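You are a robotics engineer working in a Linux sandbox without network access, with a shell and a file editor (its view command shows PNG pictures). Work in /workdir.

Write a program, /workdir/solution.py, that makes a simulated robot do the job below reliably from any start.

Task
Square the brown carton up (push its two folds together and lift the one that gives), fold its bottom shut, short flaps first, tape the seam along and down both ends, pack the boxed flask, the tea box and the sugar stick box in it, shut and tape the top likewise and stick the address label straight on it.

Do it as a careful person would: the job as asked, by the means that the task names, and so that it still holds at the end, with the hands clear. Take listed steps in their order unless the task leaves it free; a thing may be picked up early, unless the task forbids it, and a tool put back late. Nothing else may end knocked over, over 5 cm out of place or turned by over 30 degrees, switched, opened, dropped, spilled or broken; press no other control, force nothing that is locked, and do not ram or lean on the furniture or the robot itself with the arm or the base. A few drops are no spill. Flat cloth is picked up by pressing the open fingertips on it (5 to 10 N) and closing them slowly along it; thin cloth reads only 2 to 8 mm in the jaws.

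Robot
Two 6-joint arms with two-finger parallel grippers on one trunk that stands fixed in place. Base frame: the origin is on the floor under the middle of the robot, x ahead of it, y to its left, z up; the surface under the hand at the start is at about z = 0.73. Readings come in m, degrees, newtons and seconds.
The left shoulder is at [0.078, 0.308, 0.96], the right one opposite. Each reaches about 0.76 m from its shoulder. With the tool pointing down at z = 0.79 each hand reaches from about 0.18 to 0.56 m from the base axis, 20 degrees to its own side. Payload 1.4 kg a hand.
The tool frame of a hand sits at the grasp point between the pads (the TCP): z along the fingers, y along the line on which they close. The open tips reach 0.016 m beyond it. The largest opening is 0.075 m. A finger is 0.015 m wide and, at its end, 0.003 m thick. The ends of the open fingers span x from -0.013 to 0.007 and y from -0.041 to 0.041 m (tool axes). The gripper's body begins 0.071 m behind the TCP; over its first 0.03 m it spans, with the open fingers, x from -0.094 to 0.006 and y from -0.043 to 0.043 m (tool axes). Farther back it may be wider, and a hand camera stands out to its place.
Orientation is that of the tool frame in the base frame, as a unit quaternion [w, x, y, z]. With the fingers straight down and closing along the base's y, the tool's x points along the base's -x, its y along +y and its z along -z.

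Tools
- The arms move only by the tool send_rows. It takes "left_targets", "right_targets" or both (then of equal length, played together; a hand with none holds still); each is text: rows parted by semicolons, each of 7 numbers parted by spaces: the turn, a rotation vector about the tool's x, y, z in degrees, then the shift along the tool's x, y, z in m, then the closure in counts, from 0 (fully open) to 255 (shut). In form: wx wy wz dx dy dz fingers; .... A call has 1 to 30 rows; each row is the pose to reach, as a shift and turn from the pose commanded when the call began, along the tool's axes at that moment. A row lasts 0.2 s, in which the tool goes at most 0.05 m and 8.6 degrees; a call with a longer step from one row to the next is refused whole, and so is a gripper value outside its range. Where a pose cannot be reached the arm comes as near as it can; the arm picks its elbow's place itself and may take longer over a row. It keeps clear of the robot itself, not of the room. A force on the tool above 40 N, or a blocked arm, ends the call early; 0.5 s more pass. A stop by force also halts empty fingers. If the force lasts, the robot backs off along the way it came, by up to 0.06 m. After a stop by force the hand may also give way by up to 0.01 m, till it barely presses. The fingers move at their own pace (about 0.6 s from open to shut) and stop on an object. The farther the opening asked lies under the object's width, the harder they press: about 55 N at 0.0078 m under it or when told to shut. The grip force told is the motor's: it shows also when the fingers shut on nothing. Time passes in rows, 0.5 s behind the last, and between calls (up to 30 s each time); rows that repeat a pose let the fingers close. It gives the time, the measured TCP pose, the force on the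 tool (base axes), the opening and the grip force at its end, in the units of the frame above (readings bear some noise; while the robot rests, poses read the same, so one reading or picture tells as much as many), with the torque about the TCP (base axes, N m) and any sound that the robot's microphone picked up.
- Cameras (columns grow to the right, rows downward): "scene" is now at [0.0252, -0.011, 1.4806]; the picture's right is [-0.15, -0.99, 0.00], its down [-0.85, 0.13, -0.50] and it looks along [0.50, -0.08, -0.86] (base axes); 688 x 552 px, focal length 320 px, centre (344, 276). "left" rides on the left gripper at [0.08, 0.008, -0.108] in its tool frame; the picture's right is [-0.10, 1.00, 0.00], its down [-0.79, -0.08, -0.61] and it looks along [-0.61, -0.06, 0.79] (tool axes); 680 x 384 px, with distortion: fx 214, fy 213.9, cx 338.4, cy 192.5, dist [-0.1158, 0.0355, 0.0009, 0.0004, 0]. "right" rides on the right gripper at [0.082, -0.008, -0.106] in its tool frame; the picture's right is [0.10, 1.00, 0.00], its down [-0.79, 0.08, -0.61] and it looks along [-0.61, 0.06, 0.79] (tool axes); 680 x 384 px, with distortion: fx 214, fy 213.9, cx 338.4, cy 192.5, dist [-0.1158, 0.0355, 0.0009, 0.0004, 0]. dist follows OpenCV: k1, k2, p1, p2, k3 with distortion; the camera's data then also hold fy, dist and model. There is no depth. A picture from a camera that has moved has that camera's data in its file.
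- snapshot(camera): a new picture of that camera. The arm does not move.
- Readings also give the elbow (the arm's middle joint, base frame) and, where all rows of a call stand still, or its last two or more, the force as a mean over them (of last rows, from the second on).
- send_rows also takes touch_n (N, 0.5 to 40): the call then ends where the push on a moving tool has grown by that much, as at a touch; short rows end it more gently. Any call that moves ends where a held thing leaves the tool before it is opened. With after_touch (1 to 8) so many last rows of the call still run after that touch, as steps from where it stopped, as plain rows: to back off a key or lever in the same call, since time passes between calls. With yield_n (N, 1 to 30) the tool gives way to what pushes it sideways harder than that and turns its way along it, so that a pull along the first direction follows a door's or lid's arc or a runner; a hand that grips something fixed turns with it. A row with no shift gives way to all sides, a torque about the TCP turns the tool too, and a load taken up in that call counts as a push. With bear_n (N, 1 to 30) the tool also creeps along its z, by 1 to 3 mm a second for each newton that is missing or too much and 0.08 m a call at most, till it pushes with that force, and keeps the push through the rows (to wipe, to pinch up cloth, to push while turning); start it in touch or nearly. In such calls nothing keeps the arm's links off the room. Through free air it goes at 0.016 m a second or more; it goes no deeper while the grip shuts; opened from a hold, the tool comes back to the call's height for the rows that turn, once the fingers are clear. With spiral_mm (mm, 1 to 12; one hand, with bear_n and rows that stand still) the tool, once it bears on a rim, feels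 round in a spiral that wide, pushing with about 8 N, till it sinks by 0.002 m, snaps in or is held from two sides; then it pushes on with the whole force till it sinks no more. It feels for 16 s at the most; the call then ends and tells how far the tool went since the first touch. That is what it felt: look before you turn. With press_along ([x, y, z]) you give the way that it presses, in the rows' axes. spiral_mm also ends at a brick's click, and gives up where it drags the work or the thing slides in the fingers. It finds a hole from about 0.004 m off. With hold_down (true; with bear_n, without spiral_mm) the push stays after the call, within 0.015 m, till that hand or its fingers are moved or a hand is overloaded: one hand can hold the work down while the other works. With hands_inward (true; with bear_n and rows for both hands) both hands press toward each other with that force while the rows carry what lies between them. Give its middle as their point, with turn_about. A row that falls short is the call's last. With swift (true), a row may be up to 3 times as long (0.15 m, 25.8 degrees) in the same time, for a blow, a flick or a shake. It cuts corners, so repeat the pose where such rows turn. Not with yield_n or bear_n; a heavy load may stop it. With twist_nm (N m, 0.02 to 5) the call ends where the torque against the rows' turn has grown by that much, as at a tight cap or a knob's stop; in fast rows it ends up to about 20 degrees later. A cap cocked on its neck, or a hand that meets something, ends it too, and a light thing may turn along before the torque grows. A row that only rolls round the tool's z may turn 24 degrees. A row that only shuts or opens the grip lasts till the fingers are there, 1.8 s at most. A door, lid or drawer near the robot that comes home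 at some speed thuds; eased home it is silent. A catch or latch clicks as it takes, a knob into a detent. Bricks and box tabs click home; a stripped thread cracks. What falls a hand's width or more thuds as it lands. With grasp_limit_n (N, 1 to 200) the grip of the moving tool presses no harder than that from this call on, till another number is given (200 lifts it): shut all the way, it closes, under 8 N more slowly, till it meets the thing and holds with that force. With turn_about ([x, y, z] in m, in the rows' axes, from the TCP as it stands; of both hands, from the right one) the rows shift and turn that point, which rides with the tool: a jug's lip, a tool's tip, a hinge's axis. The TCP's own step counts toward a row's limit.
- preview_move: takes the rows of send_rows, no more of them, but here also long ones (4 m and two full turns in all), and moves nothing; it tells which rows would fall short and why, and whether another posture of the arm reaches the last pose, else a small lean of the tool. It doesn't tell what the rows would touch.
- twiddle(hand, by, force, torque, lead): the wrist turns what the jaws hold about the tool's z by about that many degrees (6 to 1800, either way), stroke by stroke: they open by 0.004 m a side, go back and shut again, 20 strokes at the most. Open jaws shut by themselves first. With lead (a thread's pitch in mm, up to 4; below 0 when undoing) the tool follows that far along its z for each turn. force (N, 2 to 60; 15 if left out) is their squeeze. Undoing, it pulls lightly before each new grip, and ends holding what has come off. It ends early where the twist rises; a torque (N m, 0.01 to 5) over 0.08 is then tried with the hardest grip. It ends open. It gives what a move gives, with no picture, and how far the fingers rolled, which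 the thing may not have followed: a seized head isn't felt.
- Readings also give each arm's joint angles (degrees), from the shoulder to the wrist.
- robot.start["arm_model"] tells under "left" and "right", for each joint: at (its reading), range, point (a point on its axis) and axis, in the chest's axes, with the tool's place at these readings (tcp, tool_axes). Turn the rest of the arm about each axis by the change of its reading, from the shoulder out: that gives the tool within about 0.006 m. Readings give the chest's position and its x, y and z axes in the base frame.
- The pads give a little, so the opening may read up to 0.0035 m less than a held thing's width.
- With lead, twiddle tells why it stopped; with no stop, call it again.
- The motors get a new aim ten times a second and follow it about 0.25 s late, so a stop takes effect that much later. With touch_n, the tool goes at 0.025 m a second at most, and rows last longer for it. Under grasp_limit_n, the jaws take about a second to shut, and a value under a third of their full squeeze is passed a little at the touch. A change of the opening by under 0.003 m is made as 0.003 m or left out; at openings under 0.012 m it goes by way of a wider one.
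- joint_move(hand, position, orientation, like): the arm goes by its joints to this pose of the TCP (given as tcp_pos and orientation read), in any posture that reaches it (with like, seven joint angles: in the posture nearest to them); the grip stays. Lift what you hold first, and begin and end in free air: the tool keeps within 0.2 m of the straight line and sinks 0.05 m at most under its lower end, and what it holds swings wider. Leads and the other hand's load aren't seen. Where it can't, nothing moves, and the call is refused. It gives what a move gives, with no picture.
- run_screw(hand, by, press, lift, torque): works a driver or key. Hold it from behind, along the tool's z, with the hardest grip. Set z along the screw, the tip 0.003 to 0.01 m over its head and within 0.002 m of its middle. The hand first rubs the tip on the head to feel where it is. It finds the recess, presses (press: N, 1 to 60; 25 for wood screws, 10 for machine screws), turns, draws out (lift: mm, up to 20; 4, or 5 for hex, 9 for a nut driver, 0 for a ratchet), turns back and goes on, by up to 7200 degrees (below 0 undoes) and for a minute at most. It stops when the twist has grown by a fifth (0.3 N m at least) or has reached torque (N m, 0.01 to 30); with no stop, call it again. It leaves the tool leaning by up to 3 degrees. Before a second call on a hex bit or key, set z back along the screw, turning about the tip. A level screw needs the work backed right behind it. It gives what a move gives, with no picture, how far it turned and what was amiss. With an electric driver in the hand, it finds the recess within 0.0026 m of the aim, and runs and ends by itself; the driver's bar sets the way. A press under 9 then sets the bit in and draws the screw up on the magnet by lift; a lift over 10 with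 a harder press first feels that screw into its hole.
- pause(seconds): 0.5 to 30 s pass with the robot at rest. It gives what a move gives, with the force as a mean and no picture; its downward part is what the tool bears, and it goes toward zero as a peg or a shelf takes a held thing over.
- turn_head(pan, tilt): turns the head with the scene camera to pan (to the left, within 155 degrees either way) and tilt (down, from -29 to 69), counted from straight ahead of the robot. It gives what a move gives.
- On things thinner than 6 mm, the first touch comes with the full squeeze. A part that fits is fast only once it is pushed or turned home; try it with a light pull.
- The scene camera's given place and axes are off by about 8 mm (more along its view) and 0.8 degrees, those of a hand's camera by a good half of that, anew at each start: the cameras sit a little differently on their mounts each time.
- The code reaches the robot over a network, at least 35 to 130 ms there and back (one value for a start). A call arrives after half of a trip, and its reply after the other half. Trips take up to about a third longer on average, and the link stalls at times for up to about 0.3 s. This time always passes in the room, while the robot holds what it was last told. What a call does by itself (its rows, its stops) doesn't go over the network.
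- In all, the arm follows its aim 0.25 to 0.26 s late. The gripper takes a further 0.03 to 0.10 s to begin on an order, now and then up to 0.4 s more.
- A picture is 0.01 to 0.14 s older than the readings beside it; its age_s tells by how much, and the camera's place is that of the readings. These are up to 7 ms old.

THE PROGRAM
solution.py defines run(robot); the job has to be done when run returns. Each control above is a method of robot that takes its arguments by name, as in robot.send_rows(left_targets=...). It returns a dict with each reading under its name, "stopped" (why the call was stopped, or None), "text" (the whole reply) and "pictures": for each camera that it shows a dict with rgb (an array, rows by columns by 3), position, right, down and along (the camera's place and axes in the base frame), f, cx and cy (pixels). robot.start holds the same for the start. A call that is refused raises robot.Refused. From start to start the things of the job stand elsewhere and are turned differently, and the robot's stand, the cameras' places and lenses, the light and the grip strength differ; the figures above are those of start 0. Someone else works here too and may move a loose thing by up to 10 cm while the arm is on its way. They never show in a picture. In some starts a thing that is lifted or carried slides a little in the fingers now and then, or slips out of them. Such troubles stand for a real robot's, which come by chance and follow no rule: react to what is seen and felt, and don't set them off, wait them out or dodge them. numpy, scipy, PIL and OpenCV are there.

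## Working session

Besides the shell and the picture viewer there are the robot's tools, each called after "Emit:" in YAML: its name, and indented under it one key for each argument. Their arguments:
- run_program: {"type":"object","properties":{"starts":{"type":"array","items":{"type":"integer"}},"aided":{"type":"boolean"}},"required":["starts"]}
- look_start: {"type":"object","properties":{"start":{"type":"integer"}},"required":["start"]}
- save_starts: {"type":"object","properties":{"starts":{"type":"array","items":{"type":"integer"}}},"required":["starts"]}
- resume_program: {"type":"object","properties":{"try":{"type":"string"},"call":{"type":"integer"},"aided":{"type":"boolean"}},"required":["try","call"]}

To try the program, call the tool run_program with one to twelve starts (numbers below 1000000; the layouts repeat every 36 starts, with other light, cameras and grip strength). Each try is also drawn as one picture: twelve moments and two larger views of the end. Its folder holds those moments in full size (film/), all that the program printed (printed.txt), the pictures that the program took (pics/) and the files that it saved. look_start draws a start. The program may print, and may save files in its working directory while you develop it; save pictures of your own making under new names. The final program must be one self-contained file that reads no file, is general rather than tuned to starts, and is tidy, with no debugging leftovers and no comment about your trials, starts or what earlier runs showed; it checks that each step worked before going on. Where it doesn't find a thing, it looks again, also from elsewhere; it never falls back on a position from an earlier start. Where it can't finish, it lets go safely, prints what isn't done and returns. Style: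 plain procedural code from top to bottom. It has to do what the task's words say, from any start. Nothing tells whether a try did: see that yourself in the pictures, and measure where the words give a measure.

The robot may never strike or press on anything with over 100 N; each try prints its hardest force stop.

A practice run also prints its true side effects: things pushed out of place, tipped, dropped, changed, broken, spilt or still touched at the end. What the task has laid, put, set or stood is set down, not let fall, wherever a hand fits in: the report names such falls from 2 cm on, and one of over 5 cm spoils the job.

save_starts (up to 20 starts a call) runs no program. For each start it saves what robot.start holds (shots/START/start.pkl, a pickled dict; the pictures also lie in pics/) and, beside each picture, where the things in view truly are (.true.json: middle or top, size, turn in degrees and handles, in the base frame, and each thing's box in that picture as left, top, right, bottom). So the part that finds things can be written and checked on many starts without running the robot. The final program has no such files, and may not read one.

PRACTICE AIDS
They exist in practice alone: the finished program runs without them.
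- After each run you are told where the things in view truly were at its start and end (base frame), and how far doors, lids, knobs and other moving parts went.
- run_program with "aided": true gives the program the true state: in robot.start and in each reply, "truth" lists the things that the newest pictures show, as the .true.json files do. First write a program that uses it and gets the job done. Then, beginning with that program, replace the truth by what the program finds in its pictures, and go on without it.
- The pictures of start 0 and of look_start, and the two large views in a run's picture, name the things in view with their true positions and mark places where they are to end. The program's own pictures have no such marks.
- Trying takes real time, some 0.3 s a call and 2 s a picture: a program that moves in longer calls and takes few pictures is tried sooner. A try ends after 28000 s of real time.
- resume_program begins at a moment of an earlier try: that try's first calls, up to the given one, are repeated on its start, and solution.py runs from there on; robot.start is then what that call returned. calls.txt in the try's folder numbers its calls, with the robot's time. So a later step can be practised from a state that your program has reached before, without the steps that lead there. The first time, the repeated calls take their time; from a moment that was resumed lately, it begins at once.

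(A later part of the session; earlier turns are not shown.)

```bash
cd /workdir; wc -l src/*.py dev/overlay.py solution.py
```

```text
   424 src/1_arm.py
   463 src/2_vision.py
   148 src/3_things.py
   194 src/4_erect.py
   361 src/5_close.py
    66 src/6_pack.py
    81 src/7_label.py
   137 src/8_plan.py
    63 src/9_run.py
   254 dev/overlay.py
  2193 solution.py
  4384 total
```

```bash
cd /workdir; cat src/0_*.py src/1_*.py
```

```text
"""Sets up a flat carton, tapes its bottom, packs three boxes, tapes its top and labels it.

Lengths are in metres, angles in degrees, forces in newtons, all in the robot's base frame unless said otherwise.
"""
import re

import cv2
import numpy as np
from scipy.ndimage import map_coordinates
from scipy.spatial.transform import Rotation

X, Y, Z = np.eye(3)
TABLE = 0.73
HANDS = ("left", "right")
SIDE = {"left": 1.0, "right": -1.0}
CHANCE = np.random.default_rng(0)

STATE = {}   # the robot, its last reply and what has been learnt about the cameras and the table
ARMS = {}    # for each hand: its calibration, the way it was last sent to and what it holds
THINGS = {}  # for each thing on the table: the middle of its footprint, its yaw and its size
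PLAN = {}    # for each stage of the job: the place on the table at which the arms can do it
DONE = set()


class Trouble(Exception):
    """A step did not work."""


def check(worked, complaint):
    if not worked:
        raise Trouble(complaint)


# ---------------------------------------------------------------- geometry

def cos(degrees):
    return np.cos(np.radians(degrees))


def sin(degrees):
    return np.sin(np.radians(degrees))


def heading(degrees):
    return np.array([cos(degrees), sin(degrees), 0.0])


def wrap(degrees, period=360):
    return (degrees + period / 2) % period - period / 2


def turn(axis, degrees):
    x, y, z = axis
    cross = np.array([[0, -z, y], [z, 0, -x], [-y, x, 0]])
    angle = np.radians(degrees)[..., None, None]
    return np.eye(3) + np.sin(angle) * cross + (1 - np.cos(angle)) * (cross @ cross)


def rotvec(axes):
    return Rotation.from_matrix(axes).as_rotvec(degrees=True)


def tool(yaw, pitch, roll=0.0):
    """Axes of a tool that points along `yaw`, `pitch` below the level, with its camera underneath."""
    return turn(Z, yaw) @ turn(Y, pitch - 90) @ np.diag([-1.0, 1, -1]) @ turn(Z, roll)


def on_table(x, y):
    return np.array([x, y, TABLE])


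def block(centre, size):
    return np.array([[x, y, z] for x in (-0.5, 0.5) for y in (-0.5, 0.5) for z in (-0.5, 0.5)]) * size + centre


def posed(parts, x, y, yaw):
    axes = turn(Z, yaw)
    return [on_table(x, y) + part @ axes.T for part in parts]


def blend(one, other, part):
    """The place, a middle and a yaw, part of the way from one to another."""
    return one[0] + (other[0] - one[0]) * part, one[1] + (other[1] - one[1]) * part


def apart(one, other):
    """How far two places differ, with a degree counted as two millimetres."""
    return np.hypot(np.linalg.norm((one[0] - other[0])[:2]), 0.002 * wrap(one[1] - other[1], 180))


def gap(one, other):
    """The gap between the footprints of two things; negative where they overlap."""
    sides = [turn(Z, yaw)[:2, :2] for _, yaw, _ in (one, other)]
    normals = np.hstack(sides).T
    extent = sum(np.abs(normals @ axes) @ np.asarray(thing[2][:2]) / 2 for axes, thing in zip(sides, (one, other)))
    return (np.abs(normals @ (one[0] - other[0])[:2]) - extent).max()


# ---------------------------------------------------------------- the arms

LIMITS = np.array([[-148, 173], [-88, 118], [2, 175], [-88, 88], [2, 178], [-118, 118]], float)
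SAFE_LIMITS = LIMITS + [[0, 0], [0, 0], [18, 0], [0, 0], [0, 0], [0, 0]]
STIFFNESS = np.array([80.0, 80, 80, 10, 10, 10])
FELL_SHORT = " hand out of reach, approached as far as the arm can"
TIP = np.array([0, 0, 0.016])
WIDE = 0.075
HAND_BALLS = np.array([[-0.003, 0, 0.006, 0.011], [-0.01, 0, -0.018, 0.02], [-0.02, 0, -0.042, 0.03], [-0.058, 0, -0.052, 0.028],
                       [-0.015, 0.025, -0.08, 0.026], [-0.015, -0.025, -0.08, 0.026], [-0.072, 0.025, -0.08, 0.026],
                       [-0.072, -0.025, -0.08, 0.026], [-0.044, 0, -0.12, 0.038], [-0.044, 0, -0.165, 0.04],
                       [0.08, 0, -0.108, 0.022], [0.035, 0, -0.11, 0.015]])
TRUNK = [(on_table(0.04, 0), 0, (0.24, 0.86, 0.15)), (on_table(0, 0), 0, (0.14, 0.14, 0.8))]


def root(hand):
    return np.array([0.06, 0.3 * SIDE[hand], 0.96]) + ARMS[hand]["shift"]


def forward(hand, q):
    """Shoulder, elbow, wrist, wrist centre and TCP at these joint angles, and the tool's axes."""
    s, q = -SIDE[hand], np.transpose(q)
    r1 = turn(Z, s * q[0])
    r2 = r1 @ turn(Y, q[1])
    r3 = r2 @ turn(Y, q[2] - 90)
    r4 = r3 @ turn(Y, q[3] - 90)
    r6 = r4 @ turn(X, -s * (q[4] - 90)) @ turn(Z, -s * q[5])
    links = [r1 @ [0.02, 0, 0], r2 @ [0, 0, 0.264], r3 @ [0.245, 0, 0.06], r4 @ [0, 0, -0.074], r6 @ [-0.044, 0, -0.1663]]
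    return root(hand) + np.cumsum(links, axis=0), r6 @ np.diag([-1.0, 1, -1])


def inverse(hand, p, R):
    """Joint angles for this pose, and how many degrees (or millimetres of stretch) are left to the arm's limits."""
    s = -SIDE[hand]
    wrist = p - R @ [0.044, 0, 0.1663] - root(hand)
    yaw = np.degrees(np.arctan2(wrist[1], wrist[0]))
    local = turn(Z, -yaw) @ R @ np.diag([-1.0, 1, -1])
    pitch = wrap(np.degrees(np.arctan2(local[2, 2], -local[0, 2])) - 90) + 90
    side = np.degrees(np.arcsin(np.clip(-local[1, 2], -1, 1)))
    a = np.hypot(wrist[0], wrist[1]) - 0.02 - 0.074 * cos(pitch)
    b = wrist[2] + 0.074 * sin(pitch)
    d, upper, lower = np.hypot(a, b), 0.264, np.hypot(0.245, 0.06)
    q2 = 90 - np.degrees(np.arctan2(b, a) + np.arccos(np.clip((upper ** 2 + d ** 2 - lower ** 2) / (2 * upper * d), -1, 1)))
    q3 = np.degrees(np.arccos(np.clip((d ** 2 - upper ** 2 - lower ** 2) / (2 * upper * lower), -1, 1)) + np.arctan2(0.06, 0.245))
    roll = (turn(Y, pitch - 90) @ turn(X, side)).T @ local
    q = np.array([s * yaw, q2, q3, pitch - q2 - q3 + 90, 90 - s * side, -s * np.degrees(np.arctan2(roll[1, 0], roll[0, 0]))])
    return q, min(spare(hand, q), (upper + lower - d) * 1000)


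def spare(hand, q):
    read = q - ARMS[hand]["offset"]
    return min((read - LIMITS[:, 0]).min(), (LIMITS[:, 1] - read).min())


def wind_up(hand, q, wrench):
    """How far the soft joints give while the hand exerts this force and torque."""
    if not wrench.any():
        return np.zeros(6)
    points, R = forward(hand, q)
    s = -SIDE[hand]
    across = turn(Z, s * q[0]) @ Y
    ahead = turn(Z, s * q[0]) @ turn(Y, q[1] + q[2] + q[3] - 180) @ X
    axes = np.array([s * Z, across, across, across, -s * ahead, s * R[:, 2]])
    levers = points[4] - np.vstack([root(hand), points[[0, 1, 2, 3, 3]]])
    return np.degrees((np.cross(axes, levers) @ wrench[:3] + axes @ wrench[3:]) / STIFFNESS)


def way(p, R, width=None, push=(0, 0, 0), at=None, twist=(0, 0, 0)):
    """A true pose of the TCP, the opening, and what the hand exerts there: `push` at the point `at`, and `twist`."""
    p, push = np.array(p, float), np.array(push, float)
    return p, R, width, np.r_[push, twist + np.cross(np.zeros(3) if at is None else at - p, push)]


def read_pose(hand):
    w, x, y, z = STATE["last"][hand + "_orientation"]
    return np.array(STATE["last"][hand + "_tcp_pos"]), Rotation.from_quat([x, y, z, w]).as_matrix()


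def joints(hand):
    p, R = read_pose(hand)
    return inverse(hand, p + ARMS[hand]["shift"], R)[0] + ARMS[hand]["offset"]


def pose(hand):
    points, R = forward(hand, joints(hand))
    return points[4], R


def point_of(hand, spot):
    p, R = pose(hand)
    return p + R @ spot


def lag(hand):
    """How far the TCP is from where it was sent."""
    return pose(hand)[0] - ARMS[hand]["way"][0]


def skew(hand):
    """By how much the tool is turned from where it was sent."""
    return np.linalg.norm(rotvec(pose(hand)[1] @ ARMS[hand]["way"][1].T))


def opening(hand):
    return STATE["last"][hand + "_opening"]


def command(hand, p, R, wrench):
    """The pose to send so that the soft arm truly stands at (p, R) while it exerts the wrench."""
    q, margin = inverse(hand, p, R)
    check(margin > -25, "the %s arm doesn't reach" % hand)
    points, axes = forward(hand, np.clip(q - ARMS[hand]["offset"] + ARMS[hand]["trim"] + wind_up(hand, q, wrench), *SAFE_LIMITS.T))
    return points[4] - ARMS[hand]["shift"], axes


def trim(*hands):
    """From now on, aims further by what the joints lag behind."""
    for hand in hands:
        behind = inverse(hand, *ARMS[hand]["way"][:2])[0] - joints(hand)
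        ARMS[hand]["trim"] = np.clip(ARMS[hand]["trim"] + behind, -3, 3)


def untrim(*hands):
    for hand in hands:
        ARMS[hand]["trim"] = np.zeros(6)


def rows_for(paths, speed, spin):
    """Rows that take the hands along their paths: the number of the way that each leads to, and each hand's aim."""
    rows, aims = [], {hand: ARMS[hand]["aim"] for hand in paths}
    for k, ways in enumerate(zip(*paths.values())):
        legs = {}
        for hand, (p, R, _, wrench) in zip(paths, ways):
            (p0, R0), (p1, R1) = aims[hand], command(hand, p, R, wrench)
            legs[hand], aims[hand] = (p0, R0, p1 - p0, rotvec(R0.T @ R1)), (p1, R1)
        seconds = max(max(np.linalg.norm(shift) / speed, np.linalg.norm(swing) / spin) for _, _, shift, swing in legs.values())
        count = max(1, int(np.ceil(seconds / 0.2 - 1e-6)))
        for part in np.arange(1, count + 1) / count:
            rows.append((k, {hand: (p0 + shift * part, R0 @ Rotation.from_rotvec(swing * part, degrees=True).as_matrix())
                             for hand, (p0, R0, shift, swing) in legs.items()}))
    return rows


def follow(paths, speed=0.2, spin=40.0, **options):
    """Plays equally long lists of ways for the given hands, together. A way that falls short is left for the next one."""
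    paths = {hand: [(p, R, ARMS[hand]["way"][2] if width is None else width, wrench) for p, R, width, wrench in path] for hand, path in paths.items()}
    rows = rows_for(paths, speed, spin)
    while rows:
        count = int(np.ceil(len(rows) / np.ceil(len(rows) / 30)))
        chunk, rows, texts = rows[:count], rows[count:], {}
        for hand, path in paths.items():
            p0, R0 = ARMS[hand]["aim"]
            texts[hand + "_targets"] = "; ".join("%.3f %.3f %.3f %.5f %.5f %.5f %d" % (
                *rotvec(R0.T @ aims[hand][1]), *(R0.T @ (aims[hand][0] - p0)), round(255 * (1 - path[k][2] / WIDE))) for k, aims in chunk)
        STATE["last"] = STATE["robot"].send_rows(**texts, **options)
        short = {hand: re.match(r"row (\d+)", STATE["last"].get(hand + FELL_SHORT, "")) for hand in paths}
        k, aims = chunk[min([int(found[1]) for found in short.values() if found] + [count]) - 1]
        for hand, path in paths.items():
            ARMS[hand].update(way=path[k], aim=aims[hand])
        if STATE["last"]["stopped"]:
            resume_after_stop(paths)
            raise Trouble(STATE["last"]["stopped"])
        if any(short.values()):
            for hand in paths:
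                if short[hand]:
                    ARMS[hand].update(aim=command(hand, *pose(hand), paths[hand][k][3]), adrift=True)
                paths[hand] = paths[hand][k + 1:]
            rows = rows_for(paths, speed, spin)


def settle(hand):
    """After a stop or a short row the hand's aim is known only roughly. A joint move, in free air, sets it anew."""
    p, R = ARMS[hand]["aim"]
    STATE["last"] = STATE["robot"].joint_move(hand=hand, position=p.tolist(), orientation=np.roll(Rotation.from_matrix(R).as_quat(), 1).tolist(),
                                              like=list(STATE["last"][hand + "_joint angles"]))
    ARMS[hand]["adrift"] = False


def resume_after_stop(moving):
    """A stop leaves both hands limp where they stand."""
    for hand in HANDS:
        ARMS[hand].update(aim=read_pose(hand), adrift=True)
        if hand in moving:
            ARMS[hand]["way"] = way(*pose(hand), ARMS[hand]["way"][2])
            untrim(hand)


def move(hand, *path, **options):
    follow({hand: path}, **options)


def both(*makers, **options):
    follow({hand: [make(hand) for make in makers] for hand in HANDS}, **options)


def body(hand, q, width, held):
    """Middles and radii of balls that cover the forearm, the hand and what it holds."""
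    (_, elbow, wrist, centre, tcp), R = forward(hand, q)
    ahead = np.cross(centre - wrist, turn(Z, -SIDE[hand] * np.transpose(q)[0]) @ Y)
    spread = np.array([0, width / 2, 0, 0])
    balls = np.vstack([HAND_BALLS[:3] + spread, HAND_BALLS[:3] - spread, HAND_BALLS[3:], *held])
    arm = [np.linspace(elbow, wrist, 6, axis=-2), np.linspace(centre, centre + 0.6 * ahead, 2, axis=-2)]
    middles = np.concatenate(arm + [tcp[..., None, :] + balls[:, :3] @ np.swapaxes(R, -1, -2)], axis=-2)
    return middles, np.r_[np.full(8, 0.042), balls[:, 3]]


def present_body(hand):
    return body(hand, joints(hand), opening(hand), ARMS[hand]["held"])


def room(middles, radii, things):
    """How far balls keep from the trunk and from the things."""
    gaps = []
    for centre, yaw, size in TRUNK + list(things):
        d = np.abs((middles - centre) @ turn(Z, yaw)) - np.multiply(size, (0.5, 0.5, 1))
        gaps.append(np.linalg.norm(np.maximum(d, 0), axis=-1) + np.minimum(d.max(-1), 0))
    return (np.min(gaps, axis=0) - radii).min(-1)


def obstacles(*but):
    """The things, with the sloping leaflet as three steps."""
    things = [thing for name, thing in THINGS.items() if name not in but + ("leaflet",)]
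    if "leaflet" in THINGS:
        centre, yaw, (depth, width, height) = THINGS["leaflet"]
        things += [(centre, yaw, (depth * (1 - k / 3), width, height * (k + 1) / 3)) for k in range(3)]
    return things


def route(hand, start, end):
    """Joint angles to pass so that the arm keeps clear of the table, the things and the other arm."""
    others, sizes = present_body("left" if hand == "right" else "right")
    things, ends = obstacles(), np.array([start, end])

    def clearance(q):
        middles, radii = body(hand, q, ARMS[hand]["way"][2], ARMS[hand]["held"])
        between = (np.linalg.norm(middles[..., None, :] - others, axis=-1) - sizes).min(-1) - 0.01
        return np.minimum(room(middles, radii, things), (np.minimum(between, middles[..., 2] - TABLE) - radii).min(-1))

    tight = clearance(ends)

    def free(a, b):
        q = np.linspace(a, b, int(np.abs(b - a).max() / 2.5) + 2)
        need = np.minimum((tight + 0.001 * np.abs(q[:, None] - ends).max(-1)).min(-1), 0.03) - 0.003
        return (clearance(q) >= need).all()

    trees = [[[start]], [[end]]]
    for k in range(2000):
        ours, theirs = trees[k % 2], trees[1 - k % 2]
        target = np.clip(ends[k % 2] + CHANCE.normal(size=6) * CHANCE.uniform(10, 50), LIMITS[:, 0] + [8, 8, 25, 8, 8, 8], LIMITS[:, 1] - 8)
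        path = min(ours, key=lambda branch: np.linalg.norm(branch[-1] - target))
        if k > 0:
            step = path[-1] + (target - path[-1]) * min(1, 30 / np.linalg.norm(target - path[-1]))
            if not free(path[-1], step):
                continue
            path = path + [step]
            ours.append(path)
        other = min(theirs, key=lambda branch: np.linalg.norm(branch[-1] - path[-1]))
        if free(path[-1], other[-1]):
            path = other + path[::-1] if k % 2 else path + other[::-1]
            short = []
            while len(path) > 1:
                path = path[next(i for i in range(len(path) - 1, 0, -1) if i == 1 or free(path[0], path[i])):]
                short.append(path[0])
            return short
    raise Trouble("the %s arm finds no free way" % hand)


def travel(hand, goal):
    """Takes a hand through free air to a way."""
    p, R, width, wrench = ARMS[hand]["way"]
    if goal[2] is not None:
        width = goal[2]
        ARMS[hand]["way"] = p, R, width, wrench
    q = [inverse(hand, p, R)[0]]
    for via in route(hand, q[0], inverse(hand, *goal[:2])[0]):
        q += list(np.linspace(q[-1], via, int(np.abs(via - q[-1]).max() * 2) + 2)[1:])
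    points, axes = forward(hand, np.array(q))
    steps = np.maximum(np.linalg.norm(np.diff(points[4], axis=0), axis=1) / 0.036,
                       np.linalg.norm(rotvec(np.swapaxes(axes[:-1], 1, 2) @ axes[1:]), axis=1) / 7.2)
    rows = np.flatnonzero(np.diff(np.floor(np.cumsum(steps)))) + 1
    untrim(hand)
    move(hand, *[(points[4][i], axes[i], width, wrench) for i in rows], goal, speed=0.23, spin=42)
    check(np.linalg.norm(lag(hand)) < 0.04, "the %s hand doesn't get there" % hand)
    if ARMS[hand]["adrift"]:
        settle(hand)


def resting(hand):
    """A way aside, out of the scene camera's view of the table."""
    return way([0.2, 0.56 * SIDE[hand], 1.02], tool(45 * SIDE[hand], 70), WIDE)


def at_rest(hand):
    return np.linalg.norm(pose(hand)[0] - resting(hand)[0]) < 0.03


def rest(*hands):
    for hand in hands:
        if not at_rest(hand):
            check(not ARMS[hand]["held"], "the %s hand isn't free" % hand)
            travel(hand, resting(hand))


def arms_apart(left, right):
    """How far the arms keep from each other in the postures that they are sent to for these ways."""
    bodies = []
    for hand, (p, R, width, wrench) in zip(HANDS, (left, right)):
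        q = inverse(hand, p, R)[0]
        bodies.append(body(hand, q + wind_up(hand, q, wrench), width, ()))
    (middles, radii), (others, sizes) = bodies
    return (np.linalg.norm(middles[:, None] - others, axis=-1) - radii[:, None] - sizes).min()


def ease(hand, ways, things, held=()):
    """How well ways suit the arm's reach and the room between the things: 1 is ample, below 0 they don't fit."""
    worst = 1.0
    for p, R, width, wrench in ways:
        q, margin = inverse(hand, p, R)
        if margin < 0:
            return margin / 10
        middles, radii = body(hand, q, width, held)
        camera = (p + R @ HAND_BALLS[10, :3])[2] - HAND_BALLS[10, 3] - TABLE
        worst = min(worst, margin / 10, spare(hand, q + wind_up(hand, q, wrench)) / 10, min(room(middles, radii, things), camera) / 0.02)
    return worst

cat: 'src/0_*.py': No such file or directory
```

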